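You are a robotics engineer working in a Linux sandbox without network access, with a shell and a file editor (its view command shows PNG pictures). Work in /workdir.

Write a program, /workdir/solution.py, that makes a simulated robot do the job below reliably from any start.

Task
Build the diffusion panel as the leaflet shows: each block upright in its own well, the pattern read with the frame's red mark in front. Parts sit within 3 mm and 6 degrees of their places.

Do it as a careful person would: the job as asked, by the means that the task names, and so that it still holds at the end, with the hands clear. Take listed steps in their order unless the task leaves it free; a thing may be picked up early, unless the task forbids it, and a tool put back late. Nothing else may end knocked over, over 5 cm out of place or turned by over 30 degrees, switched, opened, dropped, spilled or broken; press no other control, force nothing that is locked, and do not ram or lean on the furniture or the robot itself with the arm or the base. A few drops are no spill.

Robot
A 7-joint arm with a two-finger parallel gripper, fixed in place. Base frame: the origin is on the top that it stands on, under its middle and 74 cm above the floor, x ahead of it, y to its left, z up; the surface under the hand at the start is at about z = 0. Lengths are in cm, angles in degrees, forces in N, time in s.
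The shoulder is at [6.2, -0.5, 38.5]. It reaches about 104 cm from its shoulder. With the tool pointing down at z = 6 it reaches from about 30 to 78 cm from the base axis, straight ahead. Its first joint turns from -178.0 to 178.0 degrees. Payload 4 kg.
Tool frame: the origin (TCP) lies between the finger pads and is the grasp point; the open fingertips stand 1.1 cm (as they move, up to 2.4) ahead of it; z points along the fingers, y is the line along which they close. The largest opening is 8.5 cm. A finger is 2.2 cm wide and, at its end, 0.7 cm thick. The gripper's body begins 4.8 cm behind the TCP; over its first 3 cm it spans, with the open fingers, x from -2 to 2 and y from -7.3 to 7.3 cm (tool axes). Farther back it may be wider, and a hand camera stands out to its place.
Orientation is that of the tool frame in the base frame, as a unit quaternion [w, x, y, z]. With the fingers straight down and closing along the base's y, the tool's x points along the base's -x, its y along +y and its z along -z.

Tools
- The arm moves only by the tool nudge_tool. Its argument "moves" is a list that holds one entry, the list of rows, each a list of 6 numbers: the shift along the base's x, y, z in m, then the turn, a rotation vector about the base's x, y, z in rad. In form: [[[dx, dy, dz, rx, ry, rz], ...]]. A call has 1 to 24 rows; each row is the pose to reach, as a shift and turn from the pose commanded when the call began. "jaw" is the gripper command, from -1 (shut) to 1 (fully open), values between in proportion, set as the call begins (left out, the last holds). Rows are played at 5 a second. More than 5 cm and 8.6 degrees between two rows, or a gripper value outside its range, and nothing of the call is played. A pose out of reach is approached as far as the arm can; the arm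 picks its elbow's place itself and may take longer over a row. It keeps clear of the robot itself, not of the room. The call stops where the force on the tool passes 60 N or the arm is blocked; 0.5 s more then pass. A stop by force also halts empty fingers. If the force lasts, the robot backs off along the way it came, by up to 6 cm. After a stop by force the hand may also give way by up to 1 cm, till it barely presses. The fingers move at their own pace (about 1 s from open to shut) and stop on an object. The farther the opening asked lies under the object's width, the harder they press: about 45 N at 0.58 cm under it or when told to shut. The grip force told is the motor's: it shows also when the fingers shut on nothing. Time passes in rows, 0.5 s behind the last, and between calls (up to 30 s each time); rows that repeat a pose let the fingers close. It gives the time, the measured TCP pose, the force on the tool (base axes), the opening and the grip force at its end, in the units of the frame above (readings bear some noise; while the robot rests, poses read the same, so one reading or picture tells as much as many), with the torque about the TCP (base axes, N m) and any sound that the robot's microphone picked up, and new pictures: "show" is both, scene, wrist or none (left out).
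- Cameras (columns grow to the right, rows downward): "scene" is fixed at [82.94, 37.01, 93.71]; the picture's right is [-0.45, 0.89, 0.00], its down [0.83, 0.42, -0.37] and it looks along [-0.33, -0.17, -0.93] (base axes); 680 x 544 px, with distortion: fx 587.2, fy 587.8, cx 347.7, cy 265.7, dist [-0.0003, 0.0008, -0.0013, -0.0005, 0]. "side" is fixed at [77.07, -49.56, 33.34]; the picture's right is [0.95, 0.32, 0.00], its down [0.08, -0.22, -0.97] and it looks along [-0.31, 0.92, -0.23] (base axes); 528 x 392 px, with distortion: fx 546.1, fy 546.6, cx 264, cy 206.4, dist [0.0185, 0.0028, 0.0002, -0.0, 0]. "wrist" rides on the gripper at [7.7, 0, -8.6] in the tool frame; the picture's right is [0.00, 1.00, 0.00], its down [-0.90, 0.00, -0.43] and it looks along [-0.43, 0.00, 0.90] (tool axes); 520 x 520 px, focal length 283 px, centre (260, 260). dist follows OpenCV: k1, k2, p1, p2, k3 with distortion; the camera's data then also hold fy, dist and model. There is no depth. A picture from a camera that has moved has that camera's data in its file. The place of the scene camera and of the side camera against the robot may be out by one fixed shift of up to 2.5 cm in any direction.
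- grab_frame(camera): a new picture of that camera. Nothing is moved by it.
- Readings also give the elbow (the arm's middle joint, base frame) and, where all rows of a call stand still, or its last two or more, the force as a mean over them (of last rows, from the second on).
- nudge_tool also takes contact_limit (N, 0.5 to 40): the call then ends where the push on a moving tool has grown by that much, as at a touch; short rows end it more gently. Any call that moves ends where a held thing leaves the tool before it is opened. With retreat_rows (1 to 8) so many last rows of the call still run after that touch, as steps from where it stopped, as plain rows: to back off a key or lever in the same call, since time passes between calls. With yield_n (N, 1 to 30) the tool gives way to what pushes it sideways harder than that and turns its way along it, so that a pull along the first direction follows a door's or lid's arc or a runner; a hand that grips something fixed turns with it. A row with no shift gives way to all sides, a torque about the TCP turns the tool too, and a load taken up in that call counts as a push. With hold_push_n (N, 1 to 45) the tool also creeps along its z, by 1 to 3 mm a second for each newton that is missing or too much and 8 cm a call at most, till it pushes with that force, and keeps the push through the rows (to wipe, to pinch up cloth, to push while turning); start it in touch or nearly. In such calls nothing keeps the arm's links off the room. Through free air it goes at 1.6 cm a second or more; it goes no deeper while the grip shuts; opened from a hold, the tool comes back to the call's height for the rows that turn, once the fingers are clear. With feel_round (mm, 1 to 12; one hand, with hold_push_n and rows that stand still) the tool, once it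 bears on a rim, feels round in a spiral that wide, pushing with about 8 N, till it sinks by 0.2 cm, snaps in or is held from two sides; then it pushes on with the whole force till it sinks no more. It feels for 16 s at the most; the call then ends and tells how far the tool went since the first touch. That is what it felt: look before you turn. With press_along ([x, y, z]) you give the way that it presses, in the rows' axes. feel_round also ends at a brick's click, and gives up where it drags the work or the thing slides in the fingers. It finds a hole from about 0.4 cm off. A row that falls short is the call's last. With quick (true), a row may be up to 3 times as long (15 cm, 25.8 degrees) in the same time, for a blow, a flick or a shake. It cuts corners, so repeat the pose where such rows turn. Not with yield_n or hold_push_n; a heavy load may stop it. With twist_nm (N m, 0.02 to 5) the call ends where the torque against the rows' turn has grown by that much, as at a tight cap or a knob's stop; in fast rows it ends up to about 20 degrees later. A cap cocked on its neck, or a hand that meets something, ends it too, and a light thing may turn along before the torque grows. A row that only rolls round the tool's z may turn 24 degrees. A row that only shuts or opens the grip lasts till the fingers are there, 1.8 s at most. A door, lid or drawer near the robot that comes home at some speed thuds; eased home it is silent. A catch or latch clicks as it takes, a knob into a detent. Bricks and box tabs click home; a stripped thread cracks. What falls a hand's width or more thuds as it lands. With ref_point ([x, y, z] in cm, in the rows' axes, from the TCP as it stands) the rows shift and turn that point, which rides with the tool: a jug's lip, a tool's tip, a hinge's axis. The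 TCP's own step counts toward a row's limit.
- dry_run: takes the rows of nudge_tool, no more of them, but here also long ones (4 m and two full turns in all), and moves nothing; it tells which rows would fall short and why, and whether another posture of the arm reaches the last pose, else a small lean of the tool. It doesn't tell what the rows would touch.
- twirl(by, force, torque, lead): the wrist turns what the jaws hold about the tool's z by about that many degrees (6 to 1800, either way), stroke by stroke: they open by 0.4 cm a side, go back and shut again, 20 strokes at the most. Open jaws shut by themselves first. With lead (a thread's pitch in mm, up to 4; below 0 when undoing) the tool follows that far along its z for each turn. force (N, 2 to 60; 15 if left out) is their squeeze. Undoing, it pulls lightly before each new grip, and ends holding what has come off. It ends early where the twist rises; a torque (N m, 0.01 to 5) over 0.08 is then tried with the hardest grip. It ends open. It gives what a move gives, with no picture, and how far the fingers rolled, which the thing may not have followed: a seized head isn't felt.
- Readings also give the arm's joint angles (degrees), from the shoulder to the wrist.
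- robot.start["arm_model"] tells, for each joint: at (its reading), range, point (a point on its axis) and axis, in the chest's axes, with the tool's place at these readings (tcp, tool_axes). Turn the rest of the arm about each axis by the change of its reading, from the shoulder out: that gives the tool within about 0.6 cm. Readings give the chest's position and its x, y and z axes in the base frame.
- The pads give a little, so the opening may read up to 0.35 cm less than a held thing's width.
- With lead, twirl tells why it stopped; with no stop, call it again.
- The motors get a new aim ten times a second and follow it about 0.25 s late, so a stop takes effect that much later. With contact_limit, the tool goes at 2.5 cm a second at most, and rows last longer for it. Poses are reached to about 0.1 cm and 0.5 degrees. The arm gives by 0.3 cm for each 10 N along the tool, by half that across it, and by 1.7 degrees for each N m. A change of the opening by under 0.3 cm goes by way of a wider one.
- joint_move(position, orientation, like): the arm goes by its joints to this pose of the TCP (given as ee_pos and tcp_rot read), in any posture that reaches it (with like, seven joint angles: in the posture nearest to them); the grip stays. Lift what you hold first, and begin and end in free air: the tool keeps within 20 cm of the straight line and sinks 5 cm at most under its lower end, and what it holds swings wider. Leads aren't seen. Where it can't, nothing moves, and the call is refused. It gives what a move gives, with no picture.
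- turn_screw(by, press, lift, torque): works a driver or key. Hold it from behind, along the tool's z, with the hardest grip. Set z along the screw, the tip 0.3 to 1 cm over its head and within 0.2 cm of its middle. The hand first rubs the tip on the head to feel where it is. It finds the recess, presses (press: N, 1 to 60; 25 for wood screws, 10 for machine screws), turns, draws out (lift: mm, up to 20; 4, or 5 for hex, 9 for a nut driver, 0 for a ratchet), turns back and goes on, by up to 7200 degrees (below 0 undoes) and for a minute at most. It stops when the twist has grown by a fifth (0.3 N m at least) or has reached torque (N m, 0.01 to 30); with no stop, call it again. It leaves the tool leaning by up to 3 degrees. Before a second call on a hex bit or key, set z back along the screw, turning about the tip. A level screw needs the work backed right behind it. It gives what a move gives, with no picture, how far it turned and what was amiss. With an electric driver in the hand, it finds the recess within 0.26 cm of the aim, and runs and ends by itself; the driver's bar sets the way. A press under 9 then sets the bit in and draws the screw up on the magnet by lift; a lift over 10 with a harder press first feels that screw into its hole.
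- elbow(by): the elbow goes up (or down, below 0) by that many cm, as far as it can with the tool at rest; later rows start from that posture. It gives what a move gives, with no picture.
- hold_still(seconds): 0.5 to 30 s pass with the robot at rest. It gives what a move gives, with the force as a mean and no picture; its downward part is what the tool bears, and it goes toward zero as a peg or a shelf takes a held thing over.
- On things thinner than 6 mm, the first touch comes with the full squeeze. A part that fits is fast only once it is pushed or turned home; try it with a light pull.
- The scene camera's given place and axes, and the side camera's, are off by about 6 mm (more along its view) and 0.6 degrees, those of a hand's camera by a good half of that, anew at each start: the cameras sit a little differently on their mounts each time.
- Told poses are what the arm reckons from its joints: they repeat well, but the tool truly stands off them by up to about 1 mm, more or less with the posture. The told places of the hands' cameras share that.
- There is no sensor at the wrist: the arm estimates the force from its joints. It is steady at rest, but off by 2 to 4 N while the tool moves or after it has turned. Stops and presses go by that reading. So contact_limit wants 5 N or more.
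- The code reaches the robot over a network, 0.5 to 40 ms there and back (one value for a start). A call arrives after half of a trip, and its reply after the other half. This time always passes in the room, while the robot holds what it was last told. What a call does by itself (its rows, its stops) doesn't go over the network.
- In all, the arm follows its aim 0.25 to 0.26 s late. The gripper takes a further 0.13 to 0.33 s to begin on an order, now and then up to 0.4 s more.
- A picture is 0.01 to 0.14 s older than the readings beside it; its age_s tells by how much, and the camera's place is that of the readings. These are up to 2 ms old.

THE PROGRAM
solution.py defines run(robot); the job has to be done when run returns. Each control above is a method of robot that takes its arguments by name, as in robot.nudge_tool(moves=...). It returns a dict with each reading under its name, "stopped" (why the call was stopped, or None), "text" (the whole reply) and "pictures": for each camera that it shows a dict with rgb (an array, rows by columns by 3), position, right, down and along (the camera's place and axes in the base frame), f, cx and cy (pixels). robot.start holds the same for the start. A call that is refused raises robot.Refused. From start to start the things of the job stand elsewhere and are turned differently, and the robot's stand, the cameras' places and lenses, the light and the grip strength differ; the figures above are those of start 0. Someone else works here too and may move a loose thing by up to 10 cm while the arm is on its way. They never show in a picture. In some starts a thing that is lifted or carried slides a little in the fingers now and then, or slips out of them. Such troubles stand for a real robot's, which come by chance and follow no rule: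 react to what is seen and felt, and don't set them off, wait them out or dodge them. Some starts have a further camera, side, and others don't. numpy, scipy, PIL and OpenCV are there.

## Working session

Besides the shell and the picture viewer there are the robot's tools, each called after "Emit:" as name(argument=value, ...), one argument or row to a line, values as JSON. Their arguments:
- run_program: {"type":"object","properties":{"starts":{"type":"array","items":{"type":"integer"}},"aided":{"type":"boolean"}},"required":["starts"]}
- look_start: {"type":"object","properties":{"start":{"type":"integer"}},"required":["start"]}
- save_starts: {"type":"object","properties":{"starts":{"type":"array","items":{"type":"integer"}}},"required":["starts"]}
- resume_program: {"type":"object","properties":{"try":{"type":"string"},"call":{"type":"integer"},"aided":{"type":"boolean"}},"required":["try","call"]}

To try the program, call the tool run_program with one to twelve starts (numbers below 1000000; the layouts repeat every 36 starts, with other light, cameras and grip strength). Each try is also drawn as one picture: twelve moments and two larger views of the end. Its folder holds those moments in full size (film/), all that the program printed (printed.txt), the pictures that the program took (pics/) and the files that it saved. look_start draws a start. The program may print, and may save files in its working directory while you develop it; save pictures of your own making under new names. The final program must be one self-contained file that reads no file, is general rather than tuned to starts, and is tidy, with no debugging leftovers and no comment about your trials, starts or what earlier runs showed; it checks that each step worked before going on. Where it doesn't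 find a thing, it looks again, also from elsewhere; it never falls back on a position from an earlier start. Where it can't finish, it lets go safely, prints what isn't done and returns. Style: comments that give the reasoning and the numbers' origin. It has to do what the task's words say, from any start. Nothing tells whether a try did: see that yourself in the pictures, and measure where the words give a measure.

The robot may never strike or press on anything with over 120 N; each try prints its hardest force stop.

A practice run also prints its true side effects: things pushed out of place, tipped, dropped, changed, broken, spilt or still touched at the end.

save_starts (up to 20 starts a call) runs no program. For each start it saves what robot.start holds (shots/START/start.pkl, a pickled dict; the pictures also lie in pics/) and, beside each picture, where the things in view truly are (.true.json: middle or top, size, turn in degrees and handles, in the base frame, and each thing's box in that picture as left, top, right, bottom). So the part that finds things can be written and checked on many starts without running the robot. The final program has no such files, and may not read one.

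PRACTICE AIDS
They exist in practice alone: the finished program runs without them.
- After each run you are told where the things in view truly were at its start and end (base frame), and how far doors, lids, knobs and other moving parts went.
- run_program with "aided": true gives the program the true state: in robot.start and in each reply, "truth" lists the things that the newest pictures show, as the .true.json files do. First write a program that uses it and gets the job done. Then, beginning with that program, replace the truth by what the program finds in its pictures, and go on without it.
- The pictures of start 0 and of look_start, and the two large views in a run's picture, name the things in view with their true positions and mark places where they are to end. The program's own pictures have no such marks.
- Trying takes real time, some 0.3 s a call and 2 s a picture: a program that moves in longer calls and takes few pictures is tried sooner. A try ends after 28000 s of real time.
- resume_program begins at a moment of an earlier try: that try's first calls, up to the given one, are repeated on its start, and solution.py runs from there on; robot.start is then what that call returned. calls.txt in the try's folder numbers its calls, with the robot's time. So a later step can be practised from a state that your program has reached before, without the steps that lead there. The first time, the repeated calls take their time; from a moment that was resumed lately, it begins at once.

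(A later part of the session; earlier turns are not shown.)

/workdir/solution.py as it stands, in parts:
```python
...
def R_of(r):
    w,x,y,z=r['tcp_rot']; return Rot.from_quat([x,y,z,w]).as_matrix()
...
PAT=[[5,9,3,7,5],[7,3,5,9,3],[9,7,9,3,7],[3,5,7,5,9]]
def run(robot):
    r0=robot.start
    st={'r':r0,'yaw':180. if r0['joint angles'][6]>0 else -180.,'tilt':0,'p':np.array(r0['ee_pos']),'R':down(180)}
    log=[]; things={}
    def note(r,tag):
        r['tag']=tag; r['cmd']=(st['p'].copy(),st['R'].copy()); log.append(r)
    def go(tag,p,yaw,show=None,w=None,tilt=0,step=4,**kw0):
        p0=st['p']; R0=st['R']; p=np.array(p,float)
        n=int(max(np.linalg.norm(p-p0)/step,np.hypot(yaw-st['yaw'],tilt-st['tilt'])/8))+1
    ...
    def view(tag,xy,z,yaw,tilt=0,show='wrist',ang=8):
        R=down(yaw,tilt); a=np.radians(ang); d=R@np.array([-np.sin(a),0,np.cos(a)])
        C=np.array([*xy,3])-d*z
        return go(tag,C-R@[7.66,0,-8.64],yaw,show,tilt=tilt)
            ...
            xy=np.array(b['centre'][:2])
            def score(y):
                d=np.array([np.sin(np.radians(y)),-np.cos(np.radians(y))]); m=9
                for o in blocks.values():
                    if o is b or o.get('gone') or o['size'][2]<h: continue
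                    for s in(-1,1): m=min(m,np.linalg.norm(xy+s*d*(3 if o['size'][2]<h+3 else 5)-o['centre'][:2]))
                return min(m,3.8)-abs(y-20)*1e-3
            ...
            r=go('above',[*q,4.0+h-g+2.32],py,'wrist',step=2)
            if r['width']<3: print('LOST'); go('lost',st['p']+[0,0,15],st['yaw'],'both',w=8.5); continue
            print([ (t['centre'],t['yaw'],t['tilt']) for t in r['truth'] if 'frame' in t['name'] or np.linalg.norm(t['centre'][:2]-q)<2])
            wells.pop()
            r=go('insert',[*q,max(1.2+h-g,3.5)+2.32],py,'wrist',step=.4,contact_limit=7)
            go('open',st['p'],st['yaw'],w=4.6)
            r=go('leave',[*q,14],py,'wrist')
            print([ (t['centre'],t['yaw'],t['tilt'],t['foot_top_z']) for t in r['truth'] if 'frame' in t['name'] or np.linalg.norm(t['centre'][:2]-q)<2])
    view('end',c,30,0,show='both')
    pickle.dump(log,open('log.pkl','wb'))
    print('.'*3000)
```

View /workdir/runs/005_start0/film.png

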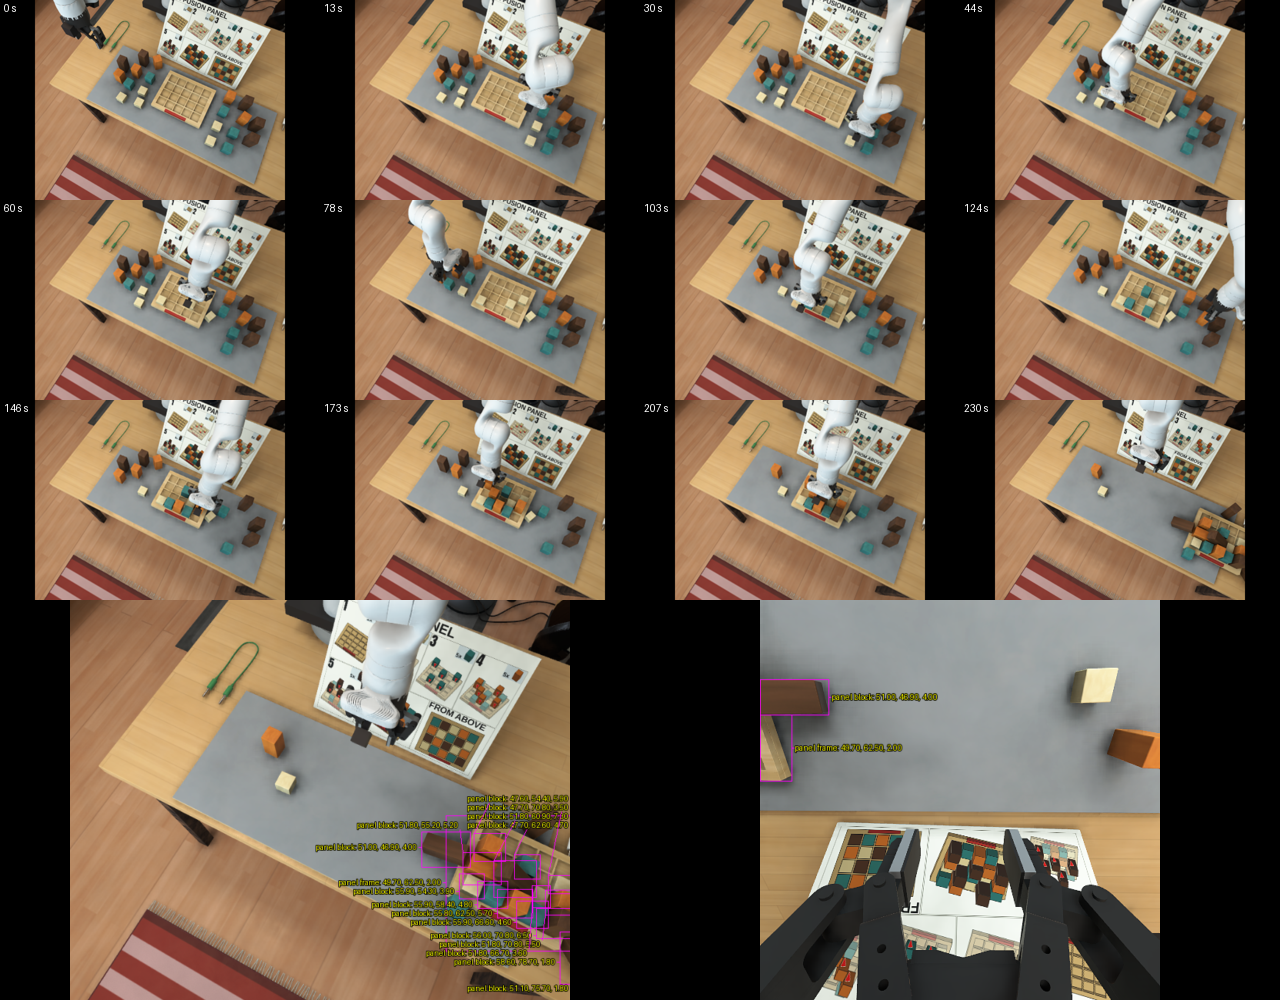

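```bash
cd /workdir; sed -n '310,335p' runs/005_start0/printed.txt | cut -c1-170 | grep -E "^(\[|ins|open|leave|hover|above)"; echo; sed -n '106,114p' runs/005_start4/printed.txt | cut -c1-170; grep -h -E "^insert" runs/005_start4/printed.txt; grep -h -A1 -E "^leave" runs/005_start4/printed.txt | grep '^\[' | cut -c42-;  cat > dev/z.py <<'E'
import pickle,cv2,numpy as np,json
ims=[]
for s in (0,4):
    log=pickle.load(open(f'runs/005_start{s}/log.pkl','rb'))
    i=[k for k,r in enumerate(log) if r['tag']=='lost'][0]
    for k in range(i-5,i+1):
        r=log[k]; xy=log[i]['cmd'][0][:2]
        print(r['tag'],r['time_s'],[(t['centre'],t['yaw'],t['tilt']) for t in r['truth'] if np.linalg.norm(t['centre'][:2]-xy)<9])
    ims+=[log[k]['pictures']['wrist']['rgb'][:,:,::-1] for k in (i-4,i-3,i)]
cv2.imwrite('dev/a.png',np.vstack([np.hstack(ims[:3]),np.hstack(ims[3:])]))
ims=[r['pictures']['wrist']['rgb'][:,:,::-1] for r in log if r['tag']=='above']
ims=[ims[i] for i in (0,3,5,8,11,13)]
cv2.imwrite('dev/b.png',np.vstack([np.hstack(ims[:3]),np.hstack(ims[3:])]))
E
python3 dev/z.py
```

```text
above [48.88 18.7  13.82] 0 err [0.69 0.12 2.64] [ 0.8  -0.92  0.11] 219.2 [-4.1, -3.2, 50.8] 3.6 44.3 
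[([46.8, 27.0, 2.2], 90.0, 0), ([49.2, 18.8, 15.0], 90.0, 1), ([49.0, 19.8, 5.2], 55.0, 90)]
insert [48.88 18.7  11.02] 0 err [0.78 0.15 5.64] [ 1.03 -0.69  0.01] 220.2 [-2.5, -1.6, 5.5] 3.6 45.0 
open [49.66 18.85 16.66] 0 err [-0.01 -0.01 -0.31] [ 0.   -0.11  0.01] 222.1 [0.0, -0.7, -0.4] 4.61 0.9 
leave [48.88 18.7  14.  ] 0 err [-0.03 -0.02 -0.31] [ 0.   -0.11  0.11] 223.0 [0.9, 0.1, -0.9] 4.61 0.1 
[([46.8, 27.0, 2.2], 90.0, 0, [0.9, 3.4]), ([48.4, 18.2, 11.5], 90.0, 0, [7.0, 16.0]), ([49.0, 19.8, 5.2], 121.0, 90, [3.4, 7.0])]
hover [52.3 59.  14. ] -1 err [-0.11 -2.22  0.03] [-0.35 -0.23 -0.26] 226.3 [-0.9, -8.3, 3.0] 5.29 3.5 

leave [42.18 27.73 14.  ] 2 err [-0.01  0.02 -0.02] [-0.    0.11 -0.17] 83.6 [2.4, 2.0, 0.5] 4.6 0.1 
[([46.4, 25.8, 2.2], 2.0, 0, [0.9, 3.4]), ([42.2, 27.7, 3.9], 92.0, 0, [2.4, 5.4])]
hover [52.3 -3.  14. ] -4 err [ 0.01  0.02 -0.03] [-0.11  0.23  0.1 ] 86.1 [3.6, 1.4, 0.8] 5.19 0.2 
down [52.3  -3.    6.72] -4 err [-0.03 -0.03 -0.09] [-0.22  0.24  0.22] 87.4 [2.8, 1.1, 0.4] 5.19 0.0 
grip [52.3  -3.    6.72] -4 err [-0.03 -0.02 -0.08] [-0.11  0.23 -0.24] 89.1 [3.8, 1.1, -0.8] 0.0 24.9 
lift [52.3  -3.   16.82] -4 err [0.02 0.03 0.02] [-0.11  0.12 -0.24] 90.4 [2.8, -1.2, 0.0] 0.0 25.3 
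LOST
lost [52.3  -3.   21.82] -4 err [ 0.    0.02 -0.01] [-0.23  0.01 -0.13] 91.5 [2.0, 1.4, 0.9] 5.97 0.0 
hover [44.4  2.6 14. ] 5 err [-0.04 -0.01  0.02] [-0.12  0.22  0.04] 93.1 [1.9, -2.0, 0.4] 5.19 0.1 
insert [38.32 19.29  5.82] 2 err [0.07 0.01 0.36] [ 0.12 -0.11  0.  ] 37.6 [0.7, 2.4, 2.7] 3.59 31.3 
insert [50.62 23.87  5.82] 2 err [0.04 0.1  1.26] [-0.12  0.23  0.  ] 51.6 [-0.3, -0.2, 1.0] 3.59 31.0 
insert [54.62 28.16  5.82] 2 err [-0.08 -0.08  0.47] [ 0.11  0.12 -0.  ] 66.7 [-1.4, 0.4, 0.6] 3.59 31.0 
insert [42.18 27.73  5.82] 2 err [0.04 0.01 0.38] [-0.11 -0.23 -0.  ] 81.3 [2.0, -0.3, 2.7] 3.59 30.5 
insert [50.76 19.72  7.02] 2 err [-0.03  0.02  1.18] [-0.12  0.23  0.  ] 103.3 [-1.6, -0.4, -1.5] 3.59 30.8 
insert [42.47 19.43  7.02] 2 err [0.05 0.03 1.25] [ 0.12 -0.23  0.  ] 119.0 [-1.8, 3.4, -0.2] 3.59 30.8 
insert [46.62 19.58  9.02] 2 err [-0.02  0.    1.2 ] [-0.11 -0.12 -0.  ] 132.3 [0.5, 0.8, 0.8] 3.59 30.1 
insert [54.77 24.02  9.02] 2 err [ 0.   -0.04  1.19] [ 0.11  0.12 -0.  ] 145.1 [1.0, -0.3, 1.8] 3.59 30.5 
insert [42.32 23.58  9.02] 2 err [ 0.03 -0.    1.24] [ 0.  0. -0.] 159.2 [2.5, 0.1, 1.4] 3.59 31.0 
insert [38.03 27.58  9.02] 2 err [0.03 0.02 2.03] [-0.23  0.11  0.  ] 173.4 [1.2, -1.8, -1.3] 3.59 30.7 
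insert [54.91 19.87 11.02] 2 err [-0.09  0.04  1.26] [ 0.22  0.23 -0.  ] 187.6 [-1.0, 0.5, -0.3] 3.59 30.9 
insert [46.47 23.73 11.02] 2 err [ 0.05 -0.01  1.23] [-0.34 -0.24 -0.  ] 201.1 [0.7, 0.5, 0.9] 3.59 30.7 
insert [38.18 23.44 11.02] 2 err [ 0.05 -0.01  1.19] [ 0.35 -0.22  0.  ] 214.8 [-2.1, 0.7, 0.8] 3.59 30.9 
insert [50.48 28.02 11.02] 2 err [-0.08 -0.04  1.24] [-0.23 -0.    0.  ] 229.0 [-0.8, -1.7, 0.8] 3.59 31.3 
 ([38.4, 19.3, 3.9], 92.0, 0, [2.4, 5.4])]
 ([50.5, 24.0, 3.9], 92.0, 0, [2.4, 5.4])]
 ([54.6, 28.1, 3.9], 92.0, 0, [2.4, 5.4])]
 ([42.2, 27.7, 3.9], 92.0, 0, [2.4, 5.4])]
 ([50.8, 19.7, 4.9], -178.0, 0, [2.4, 7.4])]
 ([42.5, 19.5, 4.9], 2.0, 0, [2.4, 7.4])]
 ([46.6, 19.6, 5.9], 92.0, 0, [2.4, 9.4])]
 ([54.7, 24.0, 5.9], 92.0, 0, [2.4, 9.4])]
 ([42.4, 23.6, 5.9], 92.0, 0, [2.4, 9.4])]
 ([38.1, 27.5, 5.9], 92.0, 0, [2.4, 9.4])]
 ([54.9, 19.9, 6.9], 92.0, 0, [2.4, 11.4])]
 ([46.5, 23.7, 6.9], 92.0, 0, [2.4, 11.4])]
 ([38.3, 23.5, 6.9], 92.0, 0, [2.4, 11.4])]
 ([50.5, 28.0, 6.9], 92.0, 0, [2.4, 11.4])]
cal 24.4 [([52.3, 45.0, 2.4], 91.0, 0), ([59.3, 45.0, 2.4], 92.0, 0), ([52.3, 52.0, 3.4], 90.0, 0)]
hover 27.3 [([52.3, 45.0, 2.4], 91.0, 0), ([59.3, 45.0, 2.4], 92.0, 0), ([52.3, 52.0, 3.4], 90.0, 0)]
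down 28.9 [([50.9, 41.6, 2.4], 90.0, 0), ([59.3, 45.0, 2.4], 92.0, 0), ([52.3, 52.0, 3.4], 90.0, 0)]
grip 30.4 [([49.8, 40.9, 2.7], 67.0, 90), ([59.3, 45.0, 2.4], 92.0, 0), ([52.3, 52.0, 3.4], 90.0, 0)]
lift 31.7 [([49.8, 40.9, 2.7], 67.0, 90), ([59.3, 45.0, 2.4], 92.0, 0), ([52.3, 52.0, 3.4], 90.0, 0)]
lost 32.9 [([49.8, 40.9, 2.7], 67.0, 90), ([59.3, 45.0, 2.4], 92.0, 0), ([52.3, 52.0, 3.4], 90.0, 0)]
leave 83.6 [([52.3, -3.0, 3.4], 86.0, 0), ([52.3, -10.0, 4.4], 91.0, 0)]
hover 86.1 [([52.3, -3.0, 3.4], 86.0, 0), ([52.3, -10.0, 4.4], 91.0, 0)]
down 87.4 [([57.5, -4.4, 3.4], 88.0, 0), ([52.3, -10.0, 4.4], 91.0, 0)]
grip 89.1 [([57.5, -4.4, 3.4], 88.0, 0), ([52.3, -10.0, 4.4], 91.0, 0)]
lift 90.4 [([57.5, -4.4, 3.4], 88.0, 0), ([52.3, -10.0, 4.4], 91.0, 0)]
lost 91.5 [([57.5, -4.4, 3.4], 88.0, 0), ([52.3, -10.0, 4.4], 91.0, 0)]
```

View /workdir/dev/a.png

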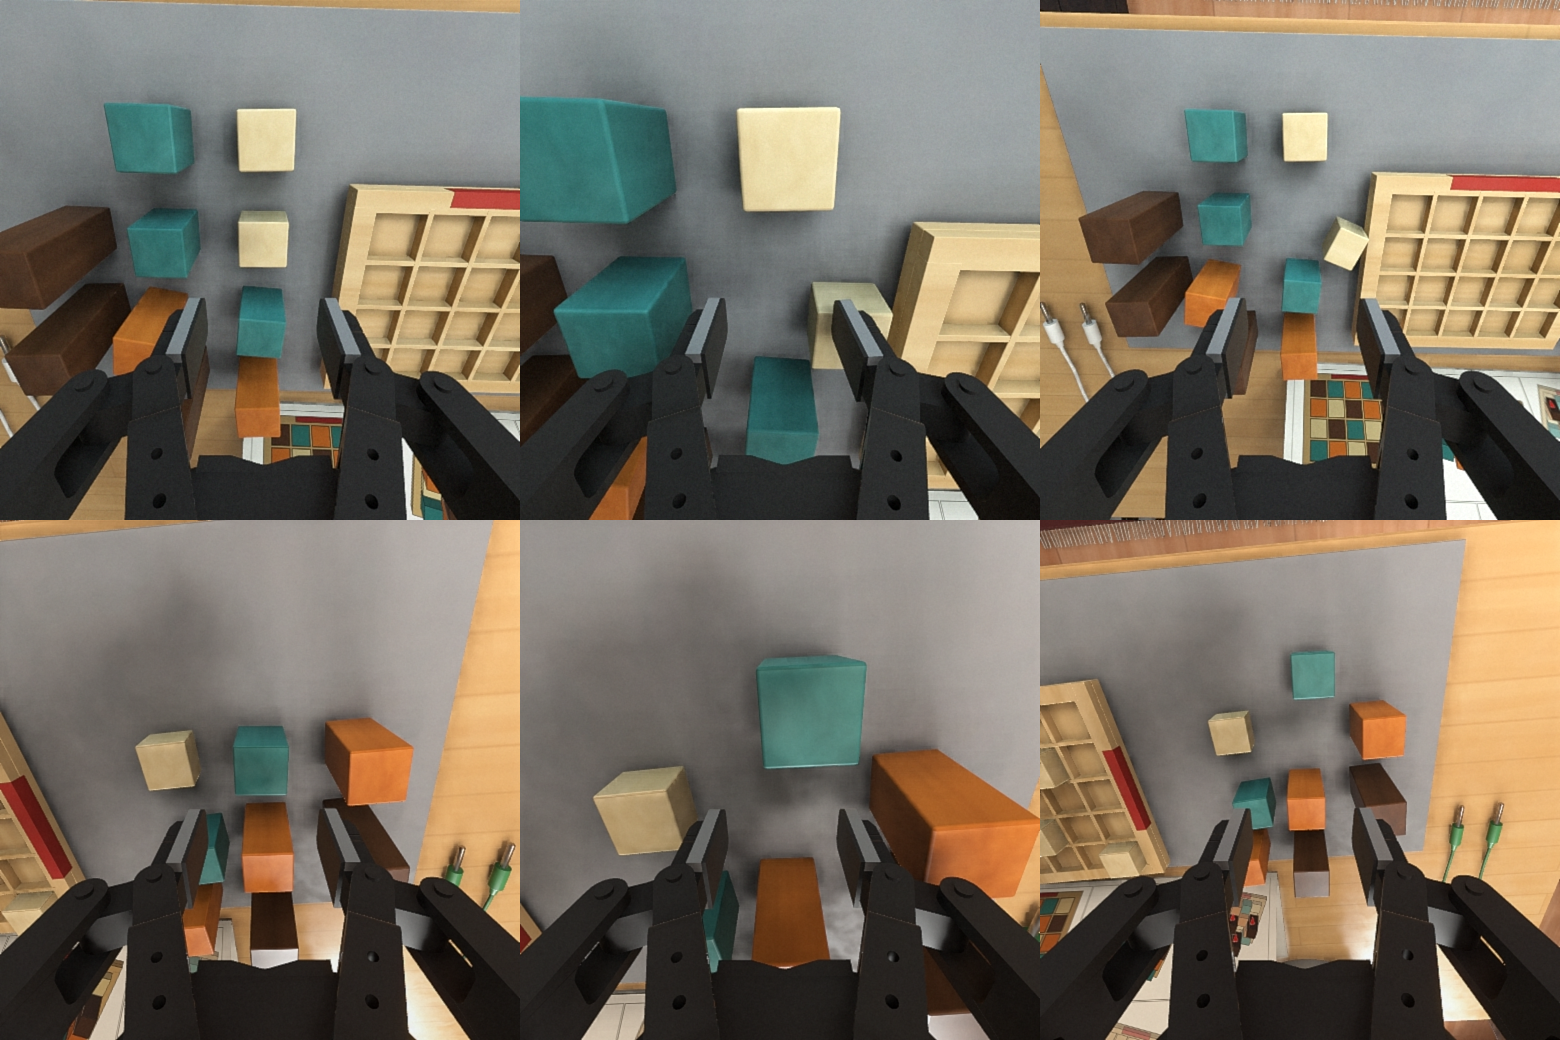

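View /workdir/dev/b.png

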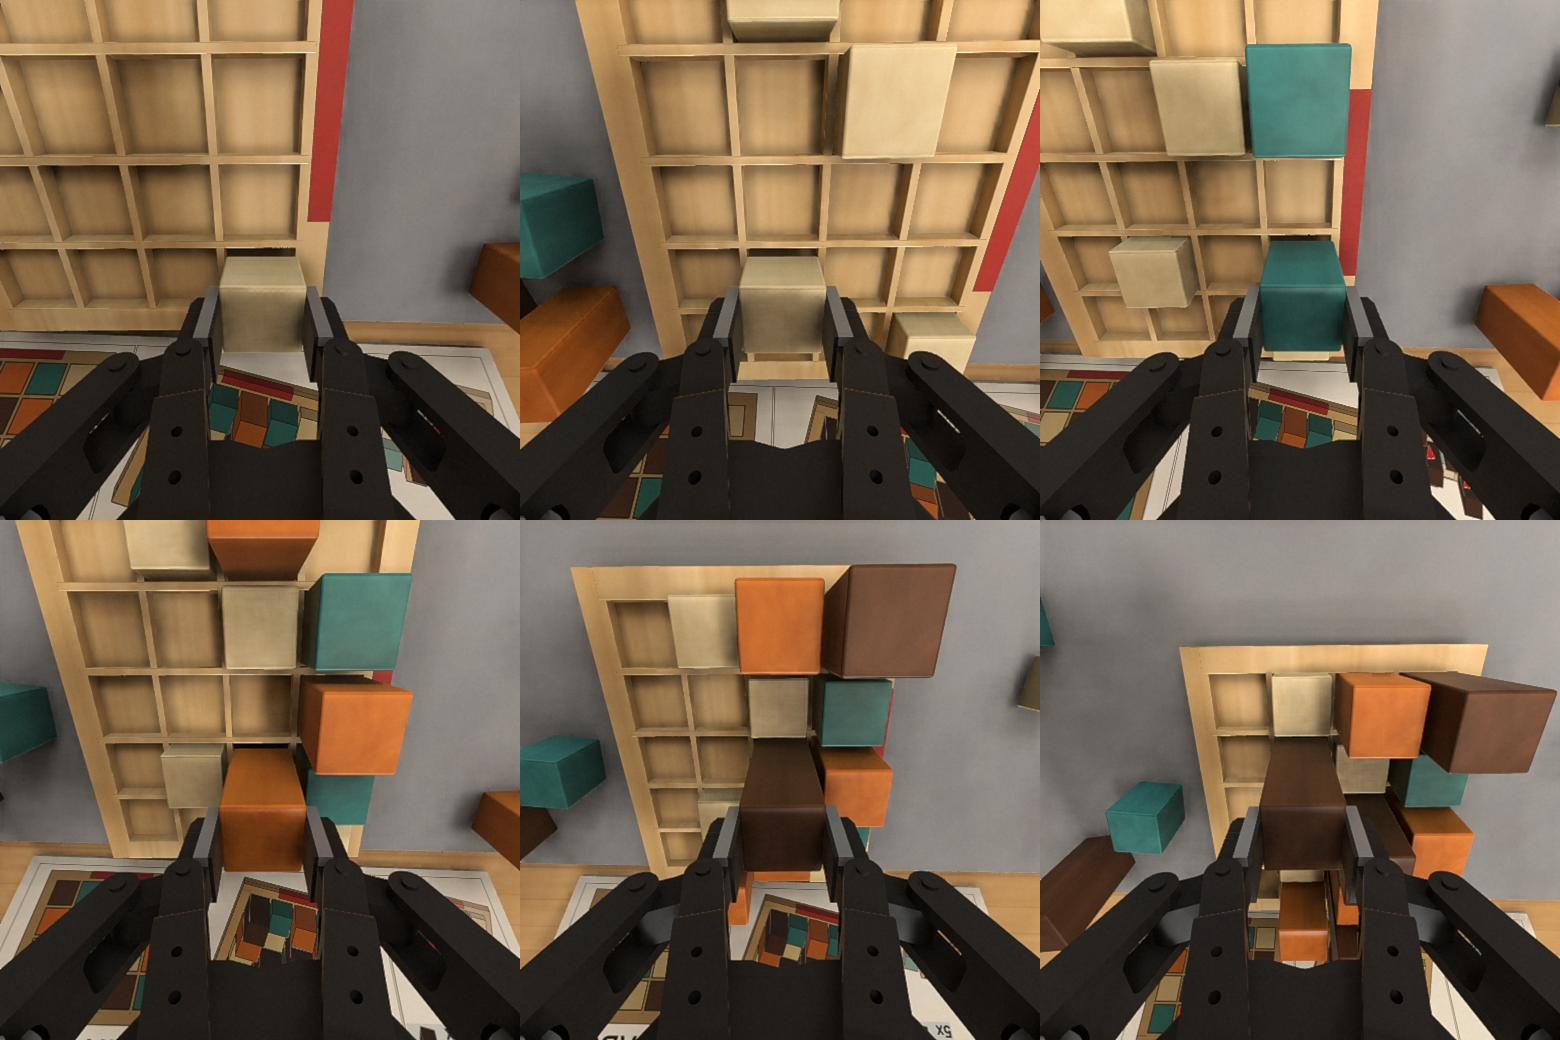

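```bash
cd /workdir; grep -E "^(\[|ins|lift|carry|hover|above|down)" runs/005_start0/printed.txt | tail -32 | cut -c1-190; python3 - <<'E'
import pickle,numpy as np
log=pickle.load(open(f'runs/005_start0/log.pkl','rb'))
last=None
for r in log:
    x=[(t['centre'],t['size'],t['tilt']) for t in r['truth'] if t['tilt']>3]
    if x!=last and r['time_s']<222: print(r['tag'],r['time_s'],r['ee_pos'],x)
    last=x
print(set(k for r in log for k in r))
E
ls -la --time-style=full-iso runs/005_start*/printed.txt runs/005_start*/solution.py solution.py
```

```text
down [36.7   8.5   8.72] 45 err [ 0.02  0.04 -0.01] [ 0.19 -0.17  0.03] 165.6 [0.1, -0.7, -1.2] 5.17 0.0 
lift [36.7   8.5  18.82] 45 err [-0.05  0.05  0.  ] [ 0.09 -0.21  0.03] 168.2 [0.0, -1.2, -2.1] 3.6 44.3 
carry [44.72 18.7  18.82] 0 err [-0.02  0.07 -0.01] [ 0.11 -0.23  0.57] 170.1 [-1.3, -0.6, -1.8] 3.6 45.3 
above [44.72 18.7  11.82] 0 err [-0.01  0.   -0.06] [ 0.   -0.11  0.57] 171.6 [0.4, 0.1, -0.2] 3.6 45.2 
[([46.8, 27.0, 2.2], 90.0, 0), ([44.7, 18.7, 7.5], -89.0, 0)]
insert [44.72 18.7   9.02] 0 err [0.03 0.03 1.15] [ 0.   -0.11 -0.  ] 173.5 [0.7, -0.9, 0.4] 3.6 44.2 
[([46.8, 27.0, 2.2], 90.0, 0, [0.9, 3.4]), ([44.7, 18.8, 5.9], -90.0, 0, [2.4, 9.4])]
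hover [45.3 -5.  14. ] 3 err [-0.14 -0.04  0.01] [-0.11 -0.12  0.32] 177.6 [0.1, 0.4, -2.1] 5.17 0.2 
down [45.3  -5.   10.72] 3 err [-0.07  0.04 -0.02] [-0.23 -0.12  0.32] 178.7 [-0.6, -0.8, -1.0] 5.17 0.1 
lift [45.3  -5.   20.82] 3 err [-0.08 -0.03  0.01] [-0.23 -0.12  0.32] 181.4 [0.9, -1.7, -2.8] 3.6 44.8 
carry [53.02 35.3  20.82] 0 err [-0.03 -0.05  0.06] [-0.23  0.34  0.34] 184.9 [0.4, -0.3, -2.3] 3.6 44.8 
above [53.02 35.3  13.82] 0 err [-0.05  0.03  0.03] [-0.11  0.11  0.34] 187.2 [0.6, -0.6, -1.3] 3.6 44.9 
[([46.8, 27.0, 2.2], 90.0, 0), ([53.0, 35.3, 8.6], 90.0, 0)]
insert [53.02 35.3  11.02] 0 err [-0.06 -0.03  1.2 ] [-0.11  0.11  0.  ] 189.1 [-1.5, 1.1, 0.8] 3.6 44.9 
[([46.8, 27.0, 2.2], 90.0, 0, [0.9, 3.4]), ([53.0, 35.2, 6.9], 90.0, 0, [2.4, 11.4])]
hover [38.3  2.  14. ] -2 err [ 0.03  0.07 -0.02] [0.12 0.11 0.05] 194.0 [-0.5, 1.0, -1.1] 5.2 0.0 
down [38.3   2.   10.72] -2 err [0.04 0.   0.02] [0.12 0.23 0.05] 195.1 [-0.5, -0.1, -0.8] 5.2 0.1 
lift [38.3   2.   20.82] -2 err [ 0.01  0.04 -0.05] [0.   0.11 0.05] 198.5 [-1.5, 0.0, -1.0] 3.6 44.4 
carry [48.88 27.   20.82] 0 err [-0.02 -0.06  0.  ] [ 0.    0.   -0.34] 201.2 [-1.2, 1.2, -1.3] 3.6 44.8 
above [48.88 27.   13.82] 0 err [ 0.02  0.   -0.04] [ 0.    0.   -0.34] 203.5 [-0.9, -0.3, -1.1] 3.6 44.6 
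[([46.8, 27.0, 2.2], 90.0, 0), ([48.9, 27.0, 8.5], 90.0, 0)]
insert [48.88 27.   11.02] 0 err [0.05 0.04 1.23] [ 0.11 -0.   -0.  ] 205.3 [0.5, -0.7, 0.0] 3.6 43.9 
[([46.8, 27.0, 2.2], 90.0, 0, [0.9, 3.4]), ([48.9, 27.0, 6.9], 90.0, 0, [2.4, 11.4])]
hover [45.3 59.  14. ] 3 err [-0.06 -0.03 -0.06] [-0.12  0.23  0.09] 210.0 [-0.8, -0.2, -0.6] 5.2 0.0 
down [45.3  59.   10.72] 3 err [-0.04 -0.01 -0.03] [-0.11 -0.12  0.09] 211.2 [0.1, 0.5, 1.5] 5.2 0.1 
lift [45.3  59.   20.82] 3 err [-0.04 -0.02 -0.12] [-0.11 -0.12  0.09] 214.8 [-0.3, 0.6, -0.5] 3.6 44.8 
carry [48.88 18.7  20.82] 0 err [-0.05  0.05 -0.08] [-0.46  0.    0.23] 217.7 [0.6, 1.0, 0.4] 3.6 44.9 
above [48.88 18.7  13.82] 0 err [0.69 0.12 2.64] [ 0.8  -0.92  0.11] 219.2 [-4.1, -3.2, 50.8] 3.6 44.3 
[([46.8, 27.0, 2.2], 90.0, 0), ([49.2, 18.8, 15.0], 90.0, 1), ([49.0, 19.8, 5.2], 55.0, 90)]
insert [48.88 18.7  11.02] 0 err [0.78 0.15 5.64] [ 1.03 -0.69  0.01] 220.2 [-2.5, -1.6, 5.5] 3.6 45.0 
[([46.8, 27.0, 2.2], 90.0, 0, [0.9, 3.4]), ([48.4, 18.2, 11.5], 90.0, 0, [7.0, 16.0]), ([49.0, 19.8, 5.2], 121.0, 90, [3.4, 7.0])]
hover [52.3 59.  14. ] -1 err [-0.11 -2.22  0.03] [-0.35 -0.23 -0.26] 226.3 [-0.9, -8.3, 3.0] 5.29 3.5 
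start 0.0 [53.7, -8.8, 30.67] []
grip 30.4 [52.32, 45.0, 4.7] [([49.8, 40.9, 2.7], [3.6, 3.6, 3.0], 90)]
carry 217.7 [48.83, 18.75, 20.74] [([49.8, 40.9, 2.7], [3.6, 3.6, 3.0], 90), ([48.9, 23.3, 8.5], [3.6, 3.6, 9.0], 82), ([49.0, 20.0, 5.4], [3.6, 3.6, 7.0], 82)]
above 219.2 [49.56, 18.82, 16.46] [([49.8, 40.9, 2.7], [3.6, 3.6, 3.0], 90), ([49.1, 23.5, 8.7], [3.6, 3.6, 9.0], 90), ([49.0, 19.8, 5.2], [3.6, 3.6, 7.0], 90)]
insert 220.2 [49.66, 18.85, 16.66] [([49.8, 40.9, 2.7], [3.6, 3.6, 3.0], 90), ([49.1, 24.3, 8.4], [3.6, 3.6, 9.0], 82), ([49.0, 20.1, 5.3], [3.6, 3.6, 7.0], 82)]
{'time_s', 'stopped in row 7', 'mean force', "joints allow a turn about the tool's z of", 'ee_pos', 'stopped', 'cmd', 'force', 'text', 'gripper_force', 'moment', 'tcp_rot', 'stopped in row 3', 'stopped in row 5', 'truth', 'elbow', 'chest axes', 'chest position', 'tag', 'arm_model', 'width', 'pictures', 'stopped in row 6', 'out of reach, approached as far as the arm can', 'joint angles'}
-rw-r--r-- 1 agent agent 26469 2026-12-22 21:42:17.990737425 +0000 runs/005_start0/printed.txt
-rw-r--r-- 1 agent agent  5208 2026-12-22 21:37:07.187606355 +0000 runs/005_start0/solution.py
-rw-r--r-- 1 agent agent 27770 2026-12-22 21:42:11.982737694 +0000 runs/005_start4/printed.txt
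-rw-r--r-- 1 agent agent  5208 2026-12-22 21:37:07.052257236 +0000 runs/005_start4/solution.py
-rw-r--r-- 1 agent agent  5208 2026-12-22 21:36:41.600604107 +0000 solution.py
```

```bash
cd /workdir; python3 - <<'E'
s=open('solution.py').read()
a=s.index("            def score(y):"); b=s.index("    view('end'")
new='''            for attempt in range(3):
                def score(y):
                    d=np.array([np.sin(np.radians(y)),-np.cos(np.radians(y))]); m=9
                    for o in blocks.values():
                        if o is b or o.get('gone') or o['size'][2]<h: continue
                        for s in(-1,1): m=min(m,np.linalg.norm(xy+s*d*(3 if o['size'][2]<h+3 else 5)-o['centre'][:2]))
                    return min(m,3.8)-abs(y-20)*1e-3
                yaw=max([(b['yaw']+50)%90-50,(b['yaw']+50)%90+40],key=score)
                def near(r):
                    return min([t for t in r['truth'] if t['size']==b['size']],key=lambda t:np.linalg.norm(t['centre'][:2]-st['p'][:2]))
                ok=True
                for tag,z in (('hover',15),('close',0.9+h+3.2),('down',0.9+h-1.5+2.32)):
                    r=go(tag,[*xy,z],yaw,'wrist',w=5.2,step=2 if tag!='hover' else 4)
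                    t=near(r)
                    if np.linalg.norm(t['centre'][:2]-xy)>.3:
                        say('MOVED',tag,r['time_s'],b['centre'],t['centre'],t['yaw'],t['tilt']); b.update(t); xy=np.array(t['centre'][:2]); ok=False
                        go('up',[*st['p'][:2],15],yaw); break
                if ok: break
            b['gone']=1
            g=1.5
            def lost(r):
                t=near(r); d=R_of(r).T@(np.array(t['centre'])-r['ee_pos'])-[0,0,h/2+.82]
                if abs(d).max()>.2 or t['tilt']>1: say('INHAND',h,r['tag'],r['time_s'],d.round(1),t['tilt'],r['width'],r['gripper_force'])
                if r['width']<3 or (r['stopped'] and r['tag']!='insert'):
                    r2=go('lost',st['p']+[0,0,10],st['yaw'],'both',w=8.5)
                    say('LOST',r['stopped'],r.get('sound'),r['ee_pos'],near(r2)['centre'],near(r2)['tilt']); return True
            go('grip',st['p'],yaw,w=0)
            if lost(go('lift',[*xy,max(h+3.6,11)+h-g+2.32],yaw,'wrist')): continue
            i,j=wells[-1]
            F2=[t for t in r['truth'] if 'frame' in t['name']]
            if F2 and F2[0]['centre']!=F['centre']: say('FRAME',r['time_s'],F2[0]['centre']); F=F2[0]
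            a=np.radians(F['yaw']); ex=np.array([np.cos(a),np.sin(a)]); ey=np.array([-ex[1],ex[0]])
            q=np.array(F['centre'][:2])+ex*(j-2)*4.12+ey*(1.5-i)*4.12
            py=(F['yaw']+45)%90-45
            if lost(go('carry',[*q,st['p'][2]],py)): continue
            if lost(go('above',[*q,3.8+h-g+2.32],py,'wrist',step=2)): continue
            wells.pop()
            r=go('insert',[*q,2.2+h-g+2.32],py,step=.4,contact_limit=7); lost(r)
            go('open',st['p'],st['yaw'],w=4.6)
            r=go('leave',[*q,17],py,'wrist')
            t=near(r)
            if abs(t['foot_top_z'][0]-2.4)>.05 or t['tilt']: say('UNSEATED',r['time_s'],t['centre'],t['tilt'])
'''
s=s[:a]+new+s[b:]
s=s.replace("def run(robot):","import builtins\nsay=builtins.print\nLF=open('log.txt','w')\ndef print(*a): builtins.print(*a,file=LF,flush=True)\ndef run(robot):").replace("    print('.'*3000)\n","")
open('solution.py','w').write(s)
E
df -h /workdir | tail -1; du -sh runs
```

```text
/dev/vda        252G  1.8G   80G   3% /
301M	runs
```

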